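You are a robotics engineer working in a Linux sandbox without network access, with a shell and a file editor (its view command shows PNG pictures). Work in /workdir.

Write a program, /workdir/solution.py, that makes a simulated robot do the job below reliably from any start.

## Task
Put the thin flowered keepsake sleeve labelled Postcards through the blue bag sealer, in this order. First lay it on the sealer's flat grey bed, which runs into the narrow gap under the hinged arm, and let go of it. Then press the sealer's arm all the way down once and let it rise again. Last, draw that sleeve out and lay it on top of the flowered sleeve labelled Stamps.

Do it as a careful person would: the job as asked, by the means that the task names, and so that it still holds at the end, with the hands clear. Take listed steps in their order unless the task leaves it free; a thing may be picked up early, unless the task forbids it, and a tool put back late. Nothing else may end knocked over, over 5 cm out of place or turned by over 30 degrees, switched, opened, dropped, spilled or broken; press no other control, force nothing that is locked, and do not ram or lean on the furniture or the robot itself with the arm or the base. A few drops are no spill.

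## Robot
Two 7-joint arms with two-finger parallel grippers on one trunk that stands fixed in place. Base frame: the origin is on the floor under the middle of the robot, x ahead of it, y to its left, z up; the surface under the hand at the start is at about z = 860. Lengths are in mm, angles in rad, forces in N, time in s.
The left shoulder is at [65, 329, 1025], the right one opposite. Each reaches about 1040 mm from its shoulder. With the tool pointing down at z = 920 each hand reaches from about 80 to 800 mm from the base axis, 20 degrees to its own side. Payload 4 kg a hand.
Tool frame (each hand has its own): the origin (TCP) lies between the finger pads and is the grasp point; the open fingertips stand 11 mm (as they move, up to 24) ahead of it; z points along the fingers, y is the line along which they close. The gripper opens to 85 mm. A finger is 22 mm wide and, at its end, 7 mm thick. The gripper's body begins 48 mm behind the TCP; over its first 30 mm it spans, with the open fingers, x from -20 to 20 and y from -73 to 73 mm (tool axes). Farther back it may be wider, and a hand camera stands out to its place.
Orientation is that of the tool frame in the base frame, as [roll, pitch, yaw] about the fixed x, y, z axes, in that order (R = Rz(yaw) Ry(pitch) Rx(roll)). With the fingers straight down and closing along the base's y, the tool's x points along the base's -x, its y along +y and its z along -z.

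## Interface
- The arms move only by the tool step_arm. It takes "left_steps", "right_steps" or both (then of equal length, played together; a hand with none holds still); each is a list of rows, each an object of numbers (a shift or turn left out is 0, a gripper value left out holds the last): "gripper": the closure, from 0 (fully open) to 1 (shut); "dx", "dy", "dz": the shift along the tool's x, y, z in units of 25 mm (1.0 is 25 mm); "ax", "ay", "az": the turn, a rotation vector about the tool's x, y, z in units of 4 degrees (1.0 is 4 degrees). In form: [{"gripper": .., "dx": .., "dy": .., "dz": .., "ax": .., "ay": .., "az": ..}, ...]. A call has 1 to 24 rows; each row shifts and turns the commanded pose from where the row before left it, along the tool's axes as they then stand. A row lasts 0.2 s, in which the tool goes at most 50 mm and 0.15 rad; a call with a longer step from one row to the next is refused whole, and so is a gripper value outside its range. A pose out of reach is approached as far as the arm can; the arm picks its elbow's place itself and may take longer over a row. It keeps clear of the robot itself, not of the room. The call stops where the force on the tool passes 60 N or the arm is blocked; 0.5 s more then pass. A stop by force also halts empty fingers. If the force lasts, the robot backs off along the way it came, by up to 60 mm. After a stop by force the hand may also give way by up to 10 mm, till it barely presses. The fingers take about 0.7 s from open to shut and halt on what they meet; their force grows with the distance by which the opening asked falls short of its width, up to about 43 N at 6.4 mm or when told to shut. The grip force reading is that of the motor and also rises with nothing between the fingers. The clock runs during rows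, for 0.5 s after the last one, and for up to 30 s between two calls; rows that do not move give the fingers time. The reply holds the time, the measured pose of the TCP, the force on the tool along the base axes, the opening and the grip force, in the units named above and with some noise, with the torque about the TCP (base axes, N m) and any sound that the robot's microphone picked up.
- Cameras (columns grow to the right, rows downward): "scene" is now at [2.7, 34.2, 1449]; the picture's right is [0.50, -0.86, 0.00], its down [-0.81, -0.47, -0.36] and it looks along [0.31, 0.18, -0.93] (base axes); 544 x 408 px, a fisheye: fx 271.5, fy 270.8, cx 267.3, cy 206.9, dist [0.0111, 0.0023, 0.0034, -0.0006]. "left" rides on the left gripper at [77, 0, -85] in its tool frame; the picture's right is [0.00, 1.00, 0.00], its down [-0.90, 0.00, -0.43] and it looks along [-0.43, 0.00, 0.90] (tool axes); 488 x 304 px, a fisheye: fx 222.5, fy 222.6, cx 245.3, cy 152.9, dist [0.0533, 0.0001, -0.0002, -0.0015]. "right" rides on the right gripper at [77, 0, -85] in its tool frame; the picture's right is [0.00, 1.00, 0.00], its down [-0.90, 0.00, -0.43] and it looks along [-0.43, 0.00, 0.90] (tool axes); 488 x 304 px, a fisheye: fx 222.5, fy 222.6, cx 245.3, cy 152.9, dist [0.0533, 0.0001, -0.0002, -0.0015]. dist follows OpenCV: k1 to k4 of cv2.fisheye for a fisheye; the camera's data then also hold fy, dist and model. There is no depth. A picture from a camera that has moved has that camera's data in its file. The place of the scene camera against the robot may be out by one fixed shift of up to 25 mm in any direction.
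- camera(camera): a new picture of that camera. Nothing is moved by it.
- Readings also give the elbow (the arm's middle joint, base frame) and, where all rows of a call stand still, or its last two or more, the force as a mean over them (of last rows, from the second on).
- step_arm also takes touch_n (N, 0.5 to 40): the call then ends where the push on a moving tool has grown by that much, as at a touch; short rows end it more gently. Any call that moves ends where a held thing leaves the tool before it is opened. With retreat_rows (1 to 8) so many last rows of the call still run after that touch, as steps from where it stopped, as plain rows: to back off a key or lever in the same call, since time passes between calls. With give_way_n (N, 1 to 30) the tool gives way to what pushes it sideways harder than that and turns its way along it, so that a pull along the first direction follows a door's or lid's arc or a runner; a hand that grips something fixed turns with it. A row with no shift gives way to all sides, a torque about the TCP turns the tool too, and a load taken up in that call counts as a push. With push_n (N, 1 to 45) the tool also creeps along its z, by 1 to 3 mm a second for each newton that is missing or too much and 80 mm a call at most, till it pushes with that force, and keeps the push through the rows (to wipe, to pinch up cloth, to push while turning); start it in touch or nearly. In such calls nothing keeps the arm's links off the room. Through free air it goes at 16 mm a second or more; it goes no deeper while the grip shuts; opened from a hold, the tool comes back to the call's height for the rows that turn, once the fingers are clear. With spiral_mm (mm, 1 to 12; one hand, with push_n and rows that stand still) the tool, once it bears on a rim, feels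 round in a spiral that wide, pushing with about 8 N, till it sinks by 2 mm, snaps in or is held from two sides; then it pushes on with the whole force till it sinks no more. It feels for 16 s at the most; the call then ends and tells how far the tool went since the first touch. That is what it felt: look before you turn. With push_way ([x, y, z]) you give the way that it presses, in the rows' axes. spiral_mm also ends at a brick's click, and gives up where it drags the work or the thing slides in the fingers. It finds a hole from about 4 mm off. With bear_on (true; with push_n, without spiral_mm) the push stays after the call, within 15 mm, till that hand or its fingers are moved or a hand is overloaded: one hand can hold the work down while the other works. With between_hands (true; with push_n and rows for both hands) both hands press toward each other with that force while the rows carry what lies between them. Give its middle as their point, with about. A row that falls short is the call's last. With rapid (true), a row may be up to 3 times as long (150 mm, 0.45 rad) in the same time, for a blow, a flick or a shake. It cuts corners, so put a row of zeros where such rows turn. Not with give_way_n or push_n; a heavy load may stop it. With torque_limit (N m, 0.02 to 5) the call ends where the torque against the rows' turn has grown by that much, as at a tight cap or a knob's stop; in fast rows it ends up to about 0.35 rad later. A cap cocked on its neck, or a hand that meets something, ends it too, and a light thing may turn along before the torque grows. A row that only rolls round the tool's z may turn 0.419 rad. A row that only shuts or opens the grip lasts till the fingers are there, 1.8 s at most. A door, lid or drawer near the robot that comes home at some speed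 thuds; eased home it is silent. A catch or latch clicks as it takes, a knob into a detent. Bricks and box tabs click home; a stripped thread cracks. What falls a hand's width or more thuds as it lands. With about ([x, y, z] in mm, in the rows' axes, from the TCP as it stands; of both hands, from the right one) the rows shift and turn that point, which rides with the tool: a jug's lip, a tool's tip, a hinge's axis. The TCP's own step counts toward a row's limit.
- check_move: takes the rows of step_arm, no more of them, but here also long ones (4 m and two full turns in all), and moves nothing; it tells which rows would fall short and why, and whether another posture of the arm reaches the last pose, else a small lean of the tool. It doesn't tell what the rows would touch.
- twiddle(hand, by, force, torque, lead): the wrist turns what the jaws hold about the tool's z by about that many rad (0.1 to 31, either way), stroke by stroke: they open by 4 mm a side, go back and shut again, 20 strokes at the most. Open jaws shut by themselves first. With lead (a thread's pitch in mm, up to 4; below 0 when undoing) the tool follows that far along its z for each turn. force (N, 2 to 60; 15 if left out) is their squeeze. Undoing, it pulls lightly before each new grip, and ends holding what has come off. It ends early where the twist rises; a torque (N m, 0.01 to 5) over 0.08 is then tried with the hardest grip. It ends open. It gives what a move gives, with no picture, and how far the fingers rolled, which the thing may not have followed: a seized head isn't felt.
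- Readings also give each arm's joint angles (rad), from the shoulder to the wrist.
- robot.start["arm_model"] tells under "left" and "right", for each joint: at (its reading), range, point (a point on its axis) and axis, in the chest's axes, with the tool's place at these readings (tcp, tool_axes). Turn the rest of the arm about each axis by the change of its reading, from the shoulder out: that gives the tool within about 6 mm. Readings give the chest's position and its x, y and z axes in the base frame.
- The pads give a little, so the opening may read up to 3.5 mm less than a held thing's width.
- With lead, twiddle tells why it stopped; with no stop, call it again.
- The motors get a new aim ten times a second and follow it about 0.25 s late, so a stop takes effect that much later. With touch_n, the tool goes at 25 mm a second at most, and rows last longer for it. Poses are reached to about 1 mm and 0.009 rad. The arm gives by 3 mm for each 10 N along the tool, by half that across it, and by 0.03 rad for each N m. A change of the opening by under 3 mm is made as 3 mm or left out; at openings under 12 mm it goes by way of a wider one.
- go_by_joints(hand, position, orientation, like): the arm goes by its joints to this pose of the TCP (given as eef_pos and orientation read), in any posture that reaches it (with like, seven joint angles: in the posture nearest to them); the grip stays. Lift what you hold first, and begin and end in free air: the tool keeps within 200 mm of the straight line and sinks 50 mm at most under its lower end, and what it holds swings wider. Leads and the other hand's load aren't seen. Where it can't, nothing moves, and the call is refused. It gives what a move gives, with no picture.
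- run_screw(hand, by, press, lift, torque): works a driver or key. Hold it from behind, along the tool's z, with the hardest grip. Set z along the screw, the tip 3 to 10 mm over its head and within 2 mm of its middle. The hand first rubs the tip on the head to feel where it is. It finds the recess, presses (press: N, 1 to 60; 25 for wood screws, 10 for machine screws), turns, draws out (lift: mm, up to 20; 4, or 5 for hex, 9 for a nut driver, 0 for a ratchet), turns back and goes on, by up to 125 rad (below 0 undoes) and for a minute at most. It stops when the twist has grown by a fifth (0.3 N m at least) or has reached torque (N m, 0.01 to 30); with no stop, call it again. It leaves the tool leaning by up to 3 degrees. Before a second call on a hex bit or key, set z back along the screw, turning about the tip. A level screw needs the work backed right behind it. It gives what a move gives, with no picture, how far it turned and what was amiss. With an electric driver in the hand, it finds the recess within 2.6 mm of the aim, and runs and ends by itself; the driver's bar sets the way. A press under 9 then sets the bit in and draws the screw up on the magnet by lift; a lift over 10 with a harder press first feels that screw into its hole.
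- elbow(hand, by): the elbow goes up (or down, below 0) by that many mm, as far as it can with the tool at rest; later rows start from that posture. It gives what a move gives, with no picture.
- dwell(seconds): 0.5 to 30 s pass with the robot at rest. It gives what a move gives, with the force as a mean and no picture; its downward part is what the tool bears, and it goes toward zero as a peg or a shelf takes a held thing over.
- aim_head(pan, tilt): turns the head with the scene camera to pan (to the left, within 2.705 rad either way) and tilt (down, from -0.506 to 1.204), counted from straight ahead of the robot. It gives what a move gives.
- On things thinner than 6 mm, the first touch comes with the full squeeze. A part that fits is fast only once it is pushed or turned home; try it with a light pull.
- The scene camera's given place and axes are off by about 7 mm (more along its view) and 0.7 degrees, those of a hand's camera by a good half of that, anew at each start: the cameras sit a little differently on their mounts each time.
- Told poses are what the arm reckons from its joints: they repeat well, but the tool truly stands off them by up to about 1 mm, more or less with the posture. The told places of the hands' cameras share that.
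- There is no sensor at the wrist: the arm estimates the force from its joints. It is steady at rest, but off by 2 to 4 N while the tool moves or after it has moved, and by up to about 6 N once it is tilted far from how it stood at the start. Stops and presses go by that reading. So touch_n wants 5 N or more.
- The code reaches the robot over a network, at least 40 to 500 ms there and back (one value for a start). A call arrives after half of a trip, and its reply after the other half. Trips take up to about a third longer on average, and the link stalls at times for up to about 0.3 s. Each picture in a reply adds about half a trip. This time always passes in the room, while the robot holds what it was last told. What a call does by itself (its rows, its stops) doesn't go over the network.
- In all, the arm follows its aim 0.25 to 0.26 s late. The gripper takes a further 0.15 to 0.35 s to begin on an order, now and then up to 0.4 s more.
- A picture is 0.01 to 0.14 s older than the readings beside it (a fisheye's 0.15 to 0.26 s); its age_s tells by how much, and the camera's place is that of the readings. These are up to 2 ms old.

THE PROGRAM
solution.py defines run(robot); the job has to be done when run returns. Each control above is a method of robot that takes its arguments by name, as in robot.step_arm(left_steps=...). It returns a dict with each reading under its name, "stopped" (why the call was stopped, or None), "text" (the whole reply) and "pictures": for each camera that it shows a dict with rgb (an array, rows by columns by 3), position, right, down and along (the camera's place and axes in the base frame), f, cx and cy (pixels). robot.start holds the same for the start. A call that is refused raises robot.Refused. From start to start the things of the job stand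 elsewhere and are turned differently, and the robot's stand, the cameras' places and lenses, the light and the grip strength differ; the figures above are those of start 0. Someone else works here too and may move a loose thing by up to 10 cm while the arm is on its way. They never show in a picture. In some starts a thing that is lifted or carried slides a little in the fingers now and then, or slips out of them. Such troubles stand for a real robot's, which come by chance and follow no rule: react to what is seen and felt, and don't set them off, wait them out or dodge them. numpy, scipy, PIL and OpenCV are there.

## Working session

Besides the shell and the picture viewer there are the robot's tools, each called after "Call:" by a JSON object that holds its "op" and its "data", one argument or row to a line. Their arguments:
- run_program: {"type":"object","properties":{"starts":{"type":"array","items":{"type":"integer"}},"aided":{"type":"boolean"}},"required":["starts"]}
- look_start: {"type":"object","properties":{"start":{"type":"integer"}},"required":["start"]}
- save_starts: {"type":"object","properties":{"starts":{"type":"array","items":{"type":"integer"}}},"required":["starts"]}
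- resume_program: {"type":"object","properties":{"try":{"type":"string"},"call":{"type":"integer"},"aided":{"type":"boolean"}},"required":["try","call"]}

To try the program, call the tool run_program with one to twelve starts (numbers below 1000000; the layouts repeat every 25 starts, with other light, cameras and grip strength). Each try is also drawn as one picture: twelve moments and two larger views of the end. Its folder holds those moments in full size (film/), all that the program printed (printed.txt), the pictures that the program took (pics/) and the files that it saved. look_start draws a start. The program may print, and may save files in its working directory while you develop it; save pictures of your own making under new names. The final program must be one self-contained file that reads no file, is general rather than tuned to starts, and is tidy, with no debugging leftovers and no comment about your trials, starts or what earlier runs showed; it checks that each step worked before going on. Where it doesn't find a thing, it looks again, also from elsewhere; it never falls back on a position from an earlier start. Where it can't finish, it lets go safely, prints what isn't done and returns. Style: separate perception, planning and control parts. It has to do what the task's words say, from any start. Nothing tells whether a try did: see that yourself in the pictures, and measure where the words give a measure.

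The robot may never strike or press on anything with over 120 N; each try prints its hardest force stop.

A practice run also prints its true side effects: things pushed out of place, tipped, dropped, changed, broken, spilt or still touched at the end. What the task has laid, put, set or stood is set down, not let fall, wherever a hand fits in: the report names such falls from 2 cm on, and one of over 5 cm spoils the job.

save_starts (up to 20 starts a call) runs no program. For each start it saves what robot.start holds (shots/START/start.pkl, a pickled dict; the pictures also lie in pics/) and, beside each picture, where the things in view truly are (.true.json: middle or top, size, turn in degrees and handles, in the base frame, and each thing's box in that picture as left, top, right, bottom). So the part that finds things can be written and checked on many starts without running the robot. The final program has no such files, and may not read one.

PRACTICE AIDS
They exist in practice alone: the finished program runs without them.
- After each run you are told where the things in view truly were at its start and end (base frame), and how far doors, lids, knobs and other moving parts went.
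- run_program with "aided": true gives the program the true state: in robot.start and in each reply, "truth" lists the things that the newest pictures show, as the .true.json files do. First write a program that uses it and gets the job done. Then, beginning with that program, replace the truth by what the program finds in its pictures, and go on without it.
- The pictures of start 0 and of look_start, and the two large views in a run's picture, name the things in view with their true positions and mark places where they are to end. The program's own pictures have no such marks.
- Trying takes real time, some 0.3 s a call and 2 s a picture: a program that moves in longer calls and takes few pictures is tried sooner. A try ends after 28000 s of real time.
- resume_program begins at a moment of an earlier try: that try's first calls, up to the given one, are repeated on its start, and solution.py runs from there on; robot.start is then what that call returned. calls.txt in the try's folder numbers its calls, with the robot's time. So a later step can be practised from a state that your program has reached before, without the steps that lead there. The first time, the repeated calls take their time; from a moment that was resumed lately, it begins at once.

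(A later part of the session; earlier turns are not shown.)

```bash
cd /workdir; cat src/a_head.py; cat src/g_job.py
```

```text
"""Seal the Postcards sleeve in the bag sealer and lay it on the Stamps sleeve.

The sleeve is too thin to pick off a flat top. A shut fingertip therefore slides
it until it overhangs an edge, and a nearly level hand pinches it by its faces.
On the bed, a fingertip of each hand turns it until its open end faces the gap.

Parts: known shapes, geometry, perception, planning, control, and the job.
Lengths are in mm, forces in N and angles in rad, in the base frame.
"""
from contextlib import suppress
from copy import copy
from dataclasses import dataclass, replace
from itertools import islice, product

import cv2
import numpy as np
from scipy.spatial.transform import Rotation

DEG = np.pi / 180
UP = np.array([0.0, 0.0, 1.0])

# ---------------------------------------------------------------------------
# Known shapes
# ---------------------------------------------------------------------------

DESK_Z = 860.0
BED_Z = DESK_Z + 50.0

# Sleeve frame: origin in its middle, x toward the open end.
POSTCARDS, STAMPS, SEALER = "Postcards", "Stamps", "sealer"
SLEEVE_HALF = np.array([95.0, 65.0])
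SLEEVE_THICK = 3.0

# Sealer frame: origin on the sealing strip, level with the middle of the bed,
# x from the bed toward the arm. Boxes are (x0, x1, y0, y1, height over the desk).
BED = (-200, -45, -125, 125, 50)
BODY = (-45, 45, -175, 145, 50)
LEGS = ((-200, -45, 105, 128, 50), (-200, -45, -128, -105, 50))
DIAL = (-65, -45, -165, -135, 38)
HINGE = (-28, 28, -178, -135, 88)
ARM = ((-18, 18, -135, -60, 118), (-18, 18, -60, 30, 143), (-24, 24, 30, 150, 182))
PIVOT = np.array([-155.0, DESK_Z + 75.0])  # y and z
HANDLE = np.array([263.0, 20.0])  # top of the handle from the pivot, with the arm down
ARM_SWING = 16 * DEG

# Gripper, along the tool's z from the TCP.
TIP = 24.0
FINGER_HALF_WIDTH, FINGER_THICK = 11.0, 7.0
FULL_OPENING = 85.0
HEAD_TILT = 1.2

# What is printed on the sleeves, in cells of about 4 mm; the label is on the left.
INKS = {
    ".": (189, 176, 145), "r": (152, 86, 74), "b": (101, 110, 128), "o": (182, 146, 82),
    ":": (150, 134, 109), "#": (112, 96, 80), "=": (168, 168, 162),
}


# ---------------------------------------------------------------------------
# The job
# ---------------------------------------------------------------------------

class Job:
    """Each stage looks, makes one move, and is called again until it finds its work done."""

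    DESK_MIDDLE = np.array([380.0, 0.0])
    LEFT_SIDE = -40.0  # the left hand works on what lies at a greater y

    def __init__(self, robot):
        self.robot = robot
        self.left, self.right = Arm(robot, LEFT), Arm(robot, RIGHT)
        self.eyes = Eyes(robot)
        self.scene = None
        self.doubted = None  # the sleeve's place that a close look last failed to confirm
        self.before_press = None  # a view of the handle, kept once it has been pressed

    # Looking

    def park(self):
        self.right.park()
        self.left.park()
        return True

    def look_down(self, xy, spin=0.0):
        self.right.park()
        self.left.reach([self.left.aloft(plan_look(LEFT, xy, spin))])
        return self.eyes.view("left")

    def search(self, *labels):
        """Places of things anywhere on the desk: from the head, else from the left hand."""
        def views():
            self.park()
            yield self.eyes.view("scene"), self.DESK_MIDDLE, 480
            for pan in (0.5, -0.5):
                self.robot.aim_head(pan=pan, tilt=HEAD_TILT)
                view = self.eyes.view("scene")
                self.robot.aim_head(pan=0.0, tilt=HEAD_TILT)
                yield view, self.DESK_MIDDLE, 480
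            for xy in self.DESK_MIDDLE + [(-120, 170), (0, 170), (-40, -130)]:
                yield self.look_down(xy), xy, 300

        found = {}
        for view, centre, radius in views():
            for label in labels:
                found[label] = found.get(label) or self.eyes.find(label, view, centre, radius, Eyes.CLEAR)
            if all(found.values()):
                return list(found.values())
        raise Trouble("can't find " + " or ".join(label for label in labels if not found[label]))

    def measure_sleeve(self, xy):
        """The Postcards sleeve, last known at xy, and the view from above it; far off, the head's sight of it."""
        for _ in range(5):
            if xy[1] > self.LEFT_SIDE:
                spins = (0.0,) if "left" in self.eyes.shifts else (np.pi, 0.0)
                views = [self.look_down(xy, spin) for spin in spins]
                places = [self.eyes.find(POSTCARDS, view, xy, 130) for view in views]
                if all(places):
                    aimed, xy = length(places[0].xy - xy) < 60, np.mean([place.xy for place in places], 0)
                    if aimed and (len(views) == 1 or self.eyes.calibrate_hand("left", views, places)):
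                        return replace(places[-1], xy=xy), views[-1]
                    continue
            place, = self.search(POSTCARDS)
            xy = place.xy
            if xy[1] <= self.LEFT_SIDE:
                return place, None
        raise Trouble("can't get a clear view of the Postcards sleeve")

    def measure_sealer(self, last):
        seen = self.eyes.find(SEALER, self.look_down(last.to_base([BED[0] / 2, 0.0])), last.xy, 130)
        return seen if seen and seen.near(last, 130, 45 * DEG) else self.search(SEALER)[0]

    def survey(self):
        """Find the sleeves, the sealer and the desk's edge."""
        self.robot.aim_head(pan=0.0, tilt=HEAD_TILT)
        sleeve, sealer = self.search(POSTCARDS, SEALER)
        for arm in (self.left, self.right):
            arm.high_x = sealer.xy[0] - 80
        sleeve, _ = self.measure_sleeve(sleeve.xy)
        sealer = self.measure_sealer(sealer)
        edge = self.measure_edge(sleeve, sealer)
        self.left.park()
        self.eyes.calibrate_scene(self.eyes.view("scene"), {POSTCARDS: sleeve, SEALER: sealer})
        self.scene = Scene(edge, sealer, self.search(STAMPS)[0], sleeve)
        return True

    def measure_edge(self, sleeve, sealer):
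        """The desk's front edge. The camera ends up over the desk, where it can't see the edge's face."""
        edge = Flat(sealer.to_base([BED[0] - 100, 0.0]), sealer.yaw)
        for aside in (0, 0, -60, -60, 60, 60):
            view = self.look_down(edge.to_base([50, aside]), np.pi / 3)
            last, seen = edge, find_desk_edge(view, edge.xy, [sleeve])
            if seen and min(seen.to_local(sleeve.xy)[0], seen.to_local(sealer.to_base([BED[0], 0]))[0]) > 0:
                edge = seen
                if edge.near(last, 8, 2 * DEG):
                    return edge
        raise Trouble("can't find the desk's edge")

    def observe(self):
        """Measure the sleeve anew. The sealer's place is a running mean, unless it has clearly moved."""
        scene = self.scene
        scene.sleeve, view = self.measure_sleeve(scene.sleeve.xy)
        if view is None:
            return
        seen = self.eyes.find(SEALER, view, scene.sealer.xy, 130)
        if not (seen and seen.near(scene.sealer, 15, 3 * DEG)):
            seen = self.measure_sealer(scene.sealer)
        scene.sealer = scene.sealer.toward(seen, 0.25) if seen.near(scene.sealer, 15, 3 * DEG) else seen

    def confirm(self, arm):
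        """Check from close by that the sleeve is in place, unless the view from above has just disproved this check."""
        sleeve, doubted, self.doubted = self.scene.sleeve, self.doubted, None
        if not (doubted and doubted.near(sleeve, 4, 2 * DEG) or self.eyes.still_at(arm.side, sleeve)):
            self.doubted = sleeve
            raise Trouble("the sleeve isn't where it was")

    # Moves

    def slide(self, route):
        """Draw the sleeve with a fingertip so that its middle follows a route, or as much of it as there is room."""
        scene = self.scene
        arm, other = (self.left, self.right) if route[0][1] > self.LEFT_SIDE else (self.right, self.left)
        for part in (route, route[:2], np.array([route[0], route[:2].mean(0)])):
            paths = plan_slide(scene, arm.model, part)
            if paths:
                break
        else:
            raise Trouble("there is no room for a fingertip on the sleeve")
        other.park()
        arm.shut()
        path = paths[arm.reach(*([lifted(path[0], 100), lifted(path[0], 10), *path] for path in paths))]
        arm.move(lifted(path[0], 10))
        error = arm.press_on(path[0], 2.5)
        self.confirm(arm)
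        arm.move(*(lifted(pose, error) for pose in path[1:]), step=10, slack=12)
        arm.retreat()
        scene.sleeve = replace(scene.sleeve, xy=part[-1])

    def slide_to(self, goal):
        self.slide(plan_route(self.scene, goal))

    def level(self):
        """Get a sleeve that leans on the bed's edge flat onto the bed."""
        arm, path = self.left, plan_levelling(self.scene)
        if not path:
            raise Trouble("the sleeve leans where a fingertip can't tip it")
        self.right.park()
        arm.shut()
        arm.reach([lifted(path[0], 100), *path])
        arm.move(lifted(path[0], 10), step=8)
        arm.move(lifted(path[1], arm.press_on(path[0], 4.0)), step=8, slack=12)
        arm.retreat()

    def turn(self, angle):
        """Turn the sleeve with a fingertip of each hand, by the angle or a fair share of it."""
        count = np.ceil(abs(angle) / (50 * DEG))
        paths = next(filter(None, (plan_turn(self.scene, 1.1 * angle / (count + more)) for more in range(3))), None)
        if not paths:
            raise Trouble("there is no room to turn the sleeve")
        strokes = {}
        for arm, path in zip((self.left, self.right), paths):
            arm.shut()
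            arm.reach([lifted(path[0], 100), *path])
            arm.move(lifted(path[0], 10))
            error = arm.press_on(path[0], 5.0)
            strokes[arm] = [lifted(pose, error) for pose in path[1:]]
        self.confirm(self.left)
        move_together(strokes)
        move_together({arm: interpolate([arm.aim, lifted(arm.aim, 90)], 20, 1) for arm in strokes})

    def turn_on_bed(self, yaw):
        spot = self.scene.sealer.to_base(TURNING)
        if length(self.scene.sleeve.xy - spot) > 18:
            self.slide_to(spot)
        else:
            self.turn(wrap(yaw - self.scene.sleeve.yaw))

    def pinch(self, grasp, onward, flipped=None):
        """Take the overhanging sleeve by its faces, in a posture that can go on along one of these ways."""
        arm, approach = self.left, grasp.approach(self.scene.sleeve)
        self.right.park()
        arm.reach(*(approach + way for way in onward), flipped=flipped)
        arm.grip(grasp.opening)
        arm.move(approach[1], step=20)
        self.confirm(arm)
        arm.move(approach[2], step=15)
        if arm.feel(approach[3], 10.0, step=5) and length(arm.aim[0] - approach[3][0]) > 6:
            raise Trouble("a finger met something beside the sleeve")
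        arm.grip(*np.linspace(grasp.opening, 0, 5)[1:], 0.0, 0.0, 0.0)
        if not arm.holds:
            raise Trouble("the fingers closed on nothing")
        arm.trail = [arm.aim]

    def let_go(self, opening):
        """Lower the pinched edge by opening slowly, and draw the hand out."""
        self.left.grip(*np.linspace(10, opening, 8), opening)
        self.left.retreat()

    def check_grasp(self, grasp, view):
        """The grasp as it now is; the sleeve may have slid in the fingers."""
        if not self.left.holds:
            raise Trouble("the sleeve slipped out of the fingers")
        expected = grasp.place(self.left.pose)
        place = self.eyes.in_hand(view, expected)
        return grasp if place is None or place.near(expected, 7, 3 * DEG) else grasp.seen(self.left.pose, place)

    def lift_to_bed(self):
        """One move toward getting the sleeve from the desk onto the bed."""
        scene = self.scene
        place = plan_desk_overhang(scene)
        if scene.sleeve.leans:
            self.level()
        elif place is None:
            self.turn(wrap(2 * (scene.edge.yaw + np.pi / 2 - scene.sleeve.yaw)) / 2)
        elif place is not scene.sleeve:
            self.slide_to(place.xy)
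        else:
            self.carry_to_bed(ranked(desk_grasps(scene, place, desk_stations(scene)))[0])

    def carry_to_bed(self, grasp):
        scene, arm = self.scene, self.left

        def ways():
            return [(place, plan_bed_carry(scene, grasp, place) + grasp.approach(place)[::-1])
                    for place in plan_bed_places(scene, grasp)]
        if not ways():
            raise Trouble("there is no place on the bed within reach")
        self.pinch(grasp, [way for _, way in ways()])
        arm.move(*ways()[0][1][:2], step=12)
        grasp = self.check_grasp(grasp, self.eyes.view("scene"))
        place, way = next(((place, way) for place, way in ways() if arm.can_follow(way[2:])), (None, None))
        if place is None:
            raise Trouble("there is no way to the bed")
        arm.move(way[2], step=15, turn=0.07)
        arm.move(way[3], step=5)
        self.let_go(grasp.opening)
        scene.sleeve = place

    def carry_to_stamps(self):
        """Pinch the sleeve at the bed's edge; over the Stamps sleeve, look whether both are as planned, and lay it."""
        scene, arm = self.scene, self.left
        grasp = square_grasp(scene, scene.sleeve.yaw)
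        layings = plan_layings(scene, grasp, grasp.approach(scene.sleeve))
        if not layings:
            raise Trouble("there is no way to the Stamps sleeve")
        flipped = layings[0].flipped
        layings = [laying for laying in layings if laying.flipped == flipped]
        self.pinch(grasp, [laying.carry + laying.finish for laying in layings], flipped)
        for _ in range(4):
            laying = next((laying for laying in layings if arm.can_follow(laying.carry + laying.finish)), None)
            if laying is None:
                raise Trouble("there is no way to the Stamps sleeve")
            arm.move(*laying.carry, step=15, turn=0.07)
            view = self.eyes.view("scene")
            planned, grasp = grasp, self.check_grasp(grasp, view)
            moved = self.stamps_moved(grasp.place(arm.pose), view, self.eyes.view(arm.side))
            if grasp is planned and not moved:
                break
            layings = plan_layings(scene, grasp, [arm.aim], [flipped])
        arm.move(lifted(laying.lower[0], 15), step=12)
        arm.move(laying.lower[0], step=4)
        arm.follow(laying.lower[1:], openings=laying.openings[1:])
        scene.sleeve = replace(scene.sleeve, xy=scene.stamps.xy)
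        arm.retreat()

    def stamps_moved(self, sleeve, *views):
        """Whether the Stamps sleeve is seen elsewhere than it was. The other sleeve's like print is left out."""
        for view in views:
            place = self.eyes.find(STAMPS, view.without(sleeve), self.scene.stamps.xy, 130, Eyes.FAIR)
            if place:
                moved = not place.near(self.scene.stamps, 15, 6 * DEG)
                self.scene.stamps = place if moved else self.scene.stamps
                return moved
        return False

    def press(self):
        """Follow the handle down until it goes no farther."""
        scene, arm = self.scene, self.left
        path = plan_press(scene.sealer)
        arm.shut()
        before = self.look_down(path[0][0][:2])
        arm.reach([lifted(path[0], 20), path[0], path[-1]])
        self.confirm(arm)
        arm.move(path[0], step=6, slack=40)
        arm.follow(path[1:-3], slack=40)
        stalls = 0
        while stalls < 2 and arm.pose[0][2] > path[-1][0][2] - 10:
            height = arm.pose[0][2]
            stopped = arm.play([(at_height(path[-3][0][:2], arm.aim[0][2] - 4), path[-1][1])], slack=45)
            stalls = 2 if stopped else (stalls + 1) * (height - arm.pose[0][2] < 1.2)
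        if stalls == 2 and arm.pose[0][2] < path[-1][0][2] + 18:
            self.before_press = before
        self.robot.dwell(seconds=1.0)
        arm.move(*path[-4::-4], lifted(path[0], 20), step=8, slack=45)

    # Stages

    def load(self):
        """Lay the sleeve on the bed, with its open end under the arm."""
        scene = self.scene
        self.observe()
        if not scene.on_bed:
            self.lift_to_bed()
            return False
        seated = scene.bed_place(SEATED, scene.sealer.yaw)
        if abs(wrap(scene.sleeve.yaw - seated.yaw)) > 8 * DEG:
            self.turn_on_bed(seated.yaw)
        elif length(scene.sleeve.xy - seated.xy) > 8:
            self.slide_to(seated.xy)
        else:
            return True
        return False

    def seal(self):
        """Press the arm down once, and see it risen."""
        if not self.before_press:
            if self.load():
                self.press()
            return False
        xy = plan_press(self.scene.sealer)[0][0][:2]
        return handle_unchanged((self.before_press, self.look_down(xy)), self.scene.sealer)

    def stack(self):
        """Draw the sleeve out and lay it on the Stamps sleeve."""
        scene = self.scene
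        self.observe()
        if not scene.on_bed:
            self.park()
            self.stamps_moved(scene.sleeve, self.eyes.view("scene"))
            if length(scene.sleeve.xy - scene.stamps.xy) < 25:
                return True
            if outside(scene.stamps.to_local(scene.sleeve.to_base(SLEEVE_POINTS)), SLEEVE_BOX).min() < -15:
                self.slide(np.array([scene.sleeve.xy, scene.stamps.xy]))
            else:
                self.lift_to_bed()
            return False
        yaw, overhang = lengthwise(scene, scene.sleeve.yaw), plan_bed_overhang(scene, scene.sleeve.yaw)
        if abs(scene.sleeve.yaw - yaw) > 12 * DEG:
            self.turn_on_bed(yaw)
        elif (np.abs(turned(scene.sleeve.xy - overhang.xy, -scene.sealer.yaw)) > [10, 4]).any():
            self.slide_to(overhang.xy)
        else:
            self.stamps_moved(scene.sleeve, self.eyes.view("scene"))
            self.carry_to_stamps()
        return False

    def recover(self):
        """Take a held sleeve back to where it was pinched, and raise the hands."""
        for arm in (self.left, self.right):
            try:
                if arm.holds and arm.trail:
                    arm.follow(interpolate([arm.aim, *arm.trail[::-1]], 20, 0.12), slack=15)
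                    self.let_go(66.0)
                else:
                    arm.retreat()
            except (Trouble, self.robot.Refused) as trouble:
                print(f"While backing off: {trouble}.")

    def persist(self, stage):
        """Call a stage until it is done or has gone wrong too often; returns whether it is done."""
        patience = 8
        for _ in range(40):
            try:
                if stage():
                    return True
            except (Trouble, self.robot.Refused) as trouble:
                print(f"Trouble: {trouble}.")
                self.recover()
                patience -= 3 if isinstance(trouble, Stopped) else 1
                if patience <= 0:
                    break
        return False


def run(robot):
    job = Job(robot)
    stages = [("finding the things", job.survey), ("laying the sleeve on the bed", job.load),
              ("pressing the arm", job.seal), ("laying the sleeve on the Stamps sleeve", job.stack)]
    while stages and job.persist(stages[0][1]):
        stages.pop(0)
    job.persist(job.park)
    print("Not done: " + "; ".join(name for name, _ in stages) + "." if stages else "Done.")
```

```bash
cd /workdir; cat src/c_geometry.py src/d_perception.py
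```

```text
# ---------------------------------------------------------------------------
# Geometry
# ---------------------------------------------------------------------------

LEANING = 11 * DEG  # a sleeve that rests on both desk and bed is tilted by more than this


def wrap(angle):
    return (angle + np.pi) % (2 * np.pi) - np.pi


def unit(angle):
    return np.stack([np.cos(angle), np.sin(angle)], -1)


def turned(points, angle):
    """Plane points turned about the origin; both arguments broadcast."""
    points = np.asarray(points, float)
    x, y, cos, sin = points[..., 0], points[..., 1], np.cos(angle), np.sin(angle)
    return np.stack([cos * x - sin * y, sin * x + cos * y], -1)


def at_height(xy, z):
    xy = np.asarray(xy, float)
    return np.concatenate([xy, np.broadcast_to(z, xy.shape[:-1])[..., None]], -1)


def grid(xs, ys):
    return np.stack(np.meshgrid(xs, ys, indexing="ij"), -1).astype(float)


def length(vectors):
    return np.linalg.norm(vectors, axis=-1)


def outside(points, box):
    """Signed distance of plane points from a rectangle (x0, x1, y0, y1, ...)."""
    beyond = np.maximum(np.array(box[0:4:2]) - points, points - np.array(box[1:4:2]))
    return length(np.maximum(beyond, 0)) + np.minimum(beyond.max(-1), 0)


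SLEEVE_BOX = (-SLEEVE_HALF[0], SLEEVE_HALF[0], -SLEEVE_HALF[1], SLEEVE_HALF[1])
SLEEVE_POINTS = grid(np.linspace(-1, 1, 11), np.linspace(-1, 1, 8)).reshape(-1, 2) * SLEEVE_HALF


@dataclass(frozen=True)
class Flat:
    """Place of a flat thing: middle of its top face, heading, and that face's normal."""
    xy: np.ndarray
    yaw: float
    z: float = DESK_Z
    normal: tuple = (0.0, 0.0, 1.0)

    @classmethod
    def of(cls, middle, axes):
        return cls(middle[:2], np.arctan2(axes[1, 0], axes[0, 0]), middle[2], tuple(axes[:, 2]))

    @property
    def middle(self):
        return at_height(self.xy, self.z)

    @property
    def leans(self):
        return self.normal[2] < np.cos(LEANING)

    @property
    def axes(self):
        along = at_height(unit(self.yaw), -unit(self.yaw) @ self.normal[:2] / self.normal[2])
        along /= length(along)
        return np.column_stack([along, np.cross(self.normal, along), self.normal])

    def to_base(self, points):
        return turned(points, self.yaw) + self.xy

    def to_local(self, points):
        return turned(points - self.xy, -self.yaw)

    def face(self, scale):
        """Points in space that cover a sleeve at this place, scaled about its middle."""
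        return self.middle + scale * SLEEVE_POINTS @ self.axes[:, :2].T

    def toward(self, other, share):
        shift, turn = other.xy - self.xy, wrap(other.yaw - self.yaw)
        return replace(self, xy=self.xy + share * shift, yaw=self.yaw + share * turn)

    def near(self, other, distance, angle):
        return length(self.xy - other.xy) < distance and abs(wrap(self.yaw - other.yaw)) < angle


def tool_axes(heading, tilt):
    """Tool pointing along a heading and down by tilt, its fingers one above the other, its camera on the left."""
    heading, tilt = np.broadcast_arrays(heading, tilt)
    z = at_height(unit(heading) * np.cos(tilt)[..., None], -np.sin(tilt))
    x = at_height(unit(heading + np.pi / 2), 0.0)
    return np.stack([x, np.cross(z, x), z], -1)


def pointing_down(yaw=0.0):
    """Tool straight down; at yaw 0 the hand camera is on the robot's side."""
    return tool_axes(yaw + np.pi / 2, np.pi / 2)


def stacked(poses):
    """A list of poses as an array of positions and an array of axes."""
    return tuple(map(np.array, zip(*poses)))


def interpolate(poses, step, turn):
    """Poses (position, axes) after the first, along a polyline, in bounded steps."""
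    result = []
    for (p0, r0), (p1, r1) in zip(poses, poses[1:]):
        twist = Rotation.from_matrix(r0.T @ r1).as_rotvec()
        count = int(np.ceil(max(length(p1 - p0) / step, length(twist) / turn, 1)))
        shares = np.arange(1, count + 1)[:, None] / count
        result += zip(p0 + shares * (p1 - p0), r0 @ Rotation.from_rotvec(shares * twist).as_matrix())
    return result


# ---------------------------------------------------------------------------
# Perception
# ---------------------------------------------------------------------------

CELL = 4.0

# What a fit may change, out of the shifts along and the turns about a face's x, y and z.
IN_PLANE, PARALLEL, FREE = [0, 1, 5], [0, 1, 2, 5], [0, 1, 2, 3, 4, 5]


def colour_features(rgb):
    """Log brightness, redness and yellowness: light and colour cast only add constants."""
    mix = np.array([[0.1, 0.3, 0.1], [1.2, -1.2, 0.0], [0.0, 1.0, -1.0]], np.float32)
    return np.log(np.asarray(rgb, np.float32) + 4) @ mix.T


def blur(image, cells):
    return cv2.GaussianBlur(np.asarray(image, np.float32), (0, 0), cells)


class View:
    """A fisheye picture that can be read at points of the base frame."""

    def __init__(self, picture, shift=(0, 0, 0)):
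        self.picture = picture
        self.axes = np.column_stack([picture["right"], picture["down"], picture["along"]])
        self.position = picture["position"] + self.axes @ shift
        self.rgb = blur(picture["rgb"], 0.7)

    def pixels(self, points):
        picture = self.picture
        local = (points - self.position) @ self.axes
        radius = length(local[..., :2]) + 1e-9
        angle = np.arctan2(radius, local[..., 2])
        bent = angle * np.polyval([*picture["dist"][::-1], 1.0], np.minimum(angle, 1.4) ** 2)
        scale = (bent / radius)[..., None] * [picture["f"], picture["fy"]]
        return (local[..., :2] * scale + [picture["cx"], picture["cy"]]).astype(np.float32)

    def colours(self, points):
        """Colours at a grid of points; black where the picture doesn't reach."""
        return cv2.remap(self.rgb, self.pixels(points), None, cv2.INTER_LINEAR)

    def without(self, sleeve):
        """This view with a sleeve blacked out."""
        outline = cv2.convexHull(self.pixels(sleeve.face(1.06)).round().astype(np.int32))
        view = copy(self)
        view.rgb = cv2.fillConvexPoly(self.rgb.copy(), outline, 0)
        return view

    def on_plane(self, point, z):
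        """Where the line of sight through a point meets a level plane."""
        sight = point - self.position
        return (self.position + sight * (z - self.position[2]) / sight[2])[:2]


class Pattern:
    """The look of a flat face, which can be searched for and fitted in views."""

    WINDOW = 3.0  # cells over which looks are compared

    def __init__(self, points, rgb):
        self.points = at_height(points, 0.0)
        self.rgb = np.asarray(rgb, np.float32)
        self.reach = length(points).max()

    def find(self, view, planes, radius, freedoms=FREE, tries=2):
        """Best fit (place, score) in about one of these planes, within radius of its middle."""
        guesses = sorted((guess for plane in planes for guess in self._guesses(view, plane, radius, tries)),
                         key=lambda guess: -guess[0])
        return max((self.fit(view, place, freedoms) for _, place in guesses[:tries + 1]), key=lambda fit: fit[1])

    def _guesses(self, view, plane, radius, count):
        """Peaks of the colour correlation over shifts and turns in a plane."""
        cell = self.reach / 18
        span = np.arange(-20, 21) * cell
        steps = np.arange(-int(radius / cell) - 20, int(radius / cell) + 21) * cell
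        places = plane.middle + grid(steps, steps) @ plane.axes[:, :2].T
        rgb = view.colours(places)
        image = self._detail(colour_features(rgb)[..., 1:], rgb.max(-1) > 12, 0.6, 12 / cell)
        image = np.tanh(image / 0.15)
        model = colour_features(self.rgb)[..., 1:]
        model = np.tanh(self._detail(model, np.ones(model.shape[:2], bool), 0.6 * cell / CELL, 12 / CELL) / 0.15)
        first, last = self.points[0, 0, :2], self.points[-1, -1, :2]
        yaws = np.arange(0, 360, 7.5) * DEG
        scores = []
        for yaw in yaws:
            cells = (turned(grid(span, span), -yaw) - first) / (last - first) * (np.array(model.shape[:2]) - 1)
            kernel = cv2.remap(model, cells[..., ::-1].astype(np.float32), None, cv2.INTER_LINEAR)
            scores.append(cv2.matchTemplate(image, kernel, cv2.TM_CCORR) / (kernel ** 2).sum())
        best, best_yaw, places = np.max(scores, 0), yaws[np.argmax(scores, 0)], places[20:-20, 20:-20]
        for _ in range(count):
            peak = np.unravel_index(best.argmax(), best.shape)
            axes = plane.axes @ Rotation.from_rotvec(best_yaw[peak] * UP).as_matrix()
            yield best[peak], Flat.of(places[peak], axes)
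            best = np.where(length(places - places[peak]) < 30, -1.0, best)

    @staticmethod
    def _detail(features, seen, fine, coarse):
        """Band-passed features; what wasn't seen counts for nothing."""
        weight = seen.astype(np.float32)

        def mean(cells):
            return blur(features * weight[..., None], cells) / (blur(weight, cells)[..., None] + 1e-4)
        return (mean(fine) - mean(coarse)) * weight[..., None]

    def _compare(self, view, middle, axes, fine):
        """Details of picture and model, and their local gain and correlation."""
        rgb = view.colours(self.points @ axes.T + middle)
        seen = rgb.max(-1) > 12
        image = self._detail(colour_features(rgb), seen, fine, self.WINDOW + fine)
        model = self._detail(colour_features(self.rgb), seen, fine, self.WINDOW + fine)
        both, of_image, of_model = (blur((a * b).sum(-1), self.WINDOW)
                                    for a, b in ((image, model), (image, image), (model, model)))
        return image, model, both / (of_model + 1e-5), both / np.sqrt(of_image * of_model + 1e-8)

    def fit(self, view, guess, freedoms):
        """Refine a place in these freedoms.

        Returns the place and a score, the share of the face that was recognised.
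        Hidden parts correlate badly and so drop out of the fit.
        """
        middle, axes = guess.middle, guess.axes
        for index, fine in enumerate([2.0] * 6 + [1.2] * 8 + [0.7] * 8):
            image, model, gain, match = self._compare(view, middle, axes, fine)
            error = image - np.clip(gain, 0.4, 1.6)[..., None] * model
            weight = np.clip(match, 0.02, 1) ** 4 / (1 + (error ** 2).sum(-1) / 0.08 ** 2)
            sight = self.points - (view.position - middle) @ axes
            slope = np.stack(np.gradient(image, CELL, axis=(0, 1)), -1)
            free = IN_PLANE if index < 3 else freedoms
            columns = []
            for shift, twist in np.eye(6).reshape(6, 2, 3)[free]:
                motion = shift + np.cross(twist / self.reach, self.points)
                apparent = motion[..., :2] - motion[..., 2:] * sight[..., :2] / sight[..., 2:]
                columns.append((slope * apparent[:, :, None]).sum(-1).ravel())
            jacobian = np.column_stack(columns)
            weighted = jacobian.T * np.repeat(weight.ravel(), 3)
            change = np.zeros(6)
            change[free] = -np.linalg.solve(weighted @ jacobian + 1e-5 * np.eye(len(free)), weighted @ error.ravel())
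            change *= min(1.3, 8 / (np.abs(change).max() + 1e-9))
            middle = middle + axes @ change[:3]
            axes = axes @ Rotation.from_rotvec(change[3:] / self.reach).as_matrix()
        _, _, gain, match = self._compare(view, middle, axes, 0.7)
        whole = self._detail(colour_features(self.rgb), np.ones(match.shape, bool), 0.7, self.WINDOW + 0.7)
        contrast = (whole ** 2).sum(-1)
        score = contrast[(match > 0.8) & (gain > 0.3)].sum() / contrast.sum()
        return Flat.of(middle, axes), score


def sleeve_pattern(label):
    rgb = np.array([[INKS[mark] for mark in row] for row in PRINTS[label].split()])[::-1].swapaxes(0, 1)
    xs, ys = (((np.arange(count) + 0.5) / count * 2 - 1) * half for count, half in zip(rgb.shape, SLEEVE_HALF))
    return Pattern(grid(xs, ys), rgb)


def sealer_pattern():
    """The sealer's level top with the wood beside it, about the sealer's origin."""
    points = grid(np.arange(-222, 30, CELL), np.arange(-154, 166, CELL))
    wood, blue, grey = (135, 100, 68), (71, 83, 98), (111, 107, 103)
    rgb = np.full(points.shape[:2] + (3,), wood, float)
    for box, colour in ((BED, grey), (BODY, blue), ((-6, 6, -125, 135), (107, 82, 57))):
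        share = np.clip(0.5 - outside(points, box) / CELL, 0, 1)[..., None]
        rgb += share * (colour - rgb)
    return Pattern(points, rgb)


def find_desk_edge(view, centre, hidden):
    """The desk's front edge near centre, as a frame whose x points into the desk, or None.

    It is the line along which wood colour most steadily sets in; hidden lists
    sleeves that may lie across it.
    """
    xs, ys = np.arange(-170, 170, 1.0), np.arange(-260, 261, 8.0)
    best = (0.0, None)
    for yaw in np.arange(-12, 12.1, 0.5) * DEG:
        frame = Flat(centre, yaw)
        points = frame.to_base(grid(xs, ys))
        rgb = view.colours(at_height(points, DESK_Z))
        warmth = rgb[..., 0] * 1.0 - rgb[..., 2] * 0.5
        usable = rgb.max(-1) > 12
        for sleeve in hidden:
            usable &= outside(sleeve.to_local(points), SLEEVE_BOX) > 8
        usable = usable[4:] & usable[:-4]
        rise = np.where(usable, np.clip((warmth[4:] - warmth[:-4]) / np.percentile(warmth, 75), -0.5, 0.5), 0)
        strength = rise.sum(1) / np.maximum(usable.sum(1), 25)
        if strength.max() > best[0]:
            best = (strength.max(), Flat(frame.to_base([xs[strength.argmax() + 2], 0.0]), yaw))
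    return best[1] if best[0] > 0.15 else None


class Eyes:
    """Finds things in the cameras' pictures, and keeps how far each camera sits off its given place."""

    CLEAR, FAIR, FAINT = 0.45, 0.3, 0.2  # scores of a thing that is well seen, half hidden and mostly hidden

    def __init__(self, robot):
        self.robot = robot
        self.patterns = {POSTCARDS: sleeve_pattern(POSTCARDS), STAMPS: sleeve_pattern(STAMPS),
                         SEALER: sealer_pattern()}
        self.shifts = {}

    def view(self, camera):
        self.robot.dwell(seconds=0.5)
        return View(self.robot.camera(camera=camera)["pictures"][camera], self.shifts.get(camera, (0, 0, 0)))

    def find(self, label, view, centre, radius, least=FAINT):
        """A thing within radius of centre, or None. Unless it clearly leans, it lies on the desk or the bed."""
        pattern = self.patterns[label]
        heights = {POSTCARDS: (DESK_Z + SLEEVE_THICK, BED_Z + SLEEVE_THICK),
                   STAMPS: (DESK_Z + SLEEVE_THICK,), SEALER: (BED_Z,)}[label]
        place, score = pattern.find(view, [Flat(centre, 0.0, z) for z in heights], radius)
        if label != POSTCARDS or not place.leans:
            z = min(heights, key=lambda height: abs(height - place.z))
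            place, flat_score = pattern.fit(view, Flat(view.on_plane(place.middle, z), place.yaw, z), IN_PLANE)
            score = max(score, flat_score)
        return place if score > least else None

    def still_at(self, camera, place):
        """Whether a camera sees the Postcards sleeve at its place."""
        seen, score = self.patterns[POSTCARDS].fit(self.view(camera), place, PARALLEL)
        return score > self.FAINT and seen.near(place, 12 if camera in self.shifts else 25, 5 * DEG)

    def in_hand(self, view, expected):
        """The Postcards sleeve in the plane in which the hand holds it, or None."""
        pattern = self.patterns[POSTCARDS]
        place, score = pattern.find(view, [expected], 50, IN_PLANE)
        return place if score > self.CLEAR else None

    def calibrate_hand(self, camera, views, places):
        """Shift a hand's camera by two views of the sleeve from opposite sides; returns whether they were fit for that.

        Sideways the views err oppositely, and the sleeve's height is known.
        """
        seen = [self.patterns[POSTCARDS].fit(view, place, PARALLEL)[0] for view, place in zip(views, places)]
        middle = at_height((seen[0].xy + seen[1].xy) / 2, places[0].z)
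        shifts = np.array([(middle - place.middle) @ view.axes for view, place in zip(views, seen)])
        if not seen[0].near(seen[1], 40, 3 * DEG) or length(shifts[0] - shifts[1]) > 10:
            return False
        self.shifts[camera] = shifts.mean(0)
        return True

    def calibrate_scene(self, view, known):
        """Shift the scene camera so that it sees things where they are known to be."""
        errors = []
        for label, place in known.items():
            seen, score = self.patterns[label].find(view, [place], 50)
            if score > self.CLEAR:
                sight = (place.middle - view.position) / length(place.middle - view.position)
                errors.append((np.eye(3) - 0.9 * np.outer(sight, sight), place.middle - seen.middle))
        if errors:
            shift = np.linalg.lstsq(np.vstack([weight for weight, _ in errors]),
                                    np.hstack([weight @ error for weight, error in errors]), rcond=None)[0]
            self.shifts["scene"] = self.shifts.get("scene", 0) + shift @ view.axes


def handle_unchanged(views, sealer):
    """Whether two views from one place show the sealer's handle at the same height."""
    top = PIVOT + turned(HANDLE, ARM_SWING)
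    points = at_height(sealer.to_base(grid(np.arange(-50, 50, 2.0), top[0] + np.arange(-90, 70, 2.0))), top[1])
    before, after = (colour_features(blur(view.colours(points), 2)) for view in views)
    return cv2.matchTemplate(before, after, cv2.TM_CCOEFF_NORMED).item() > 0.75
```

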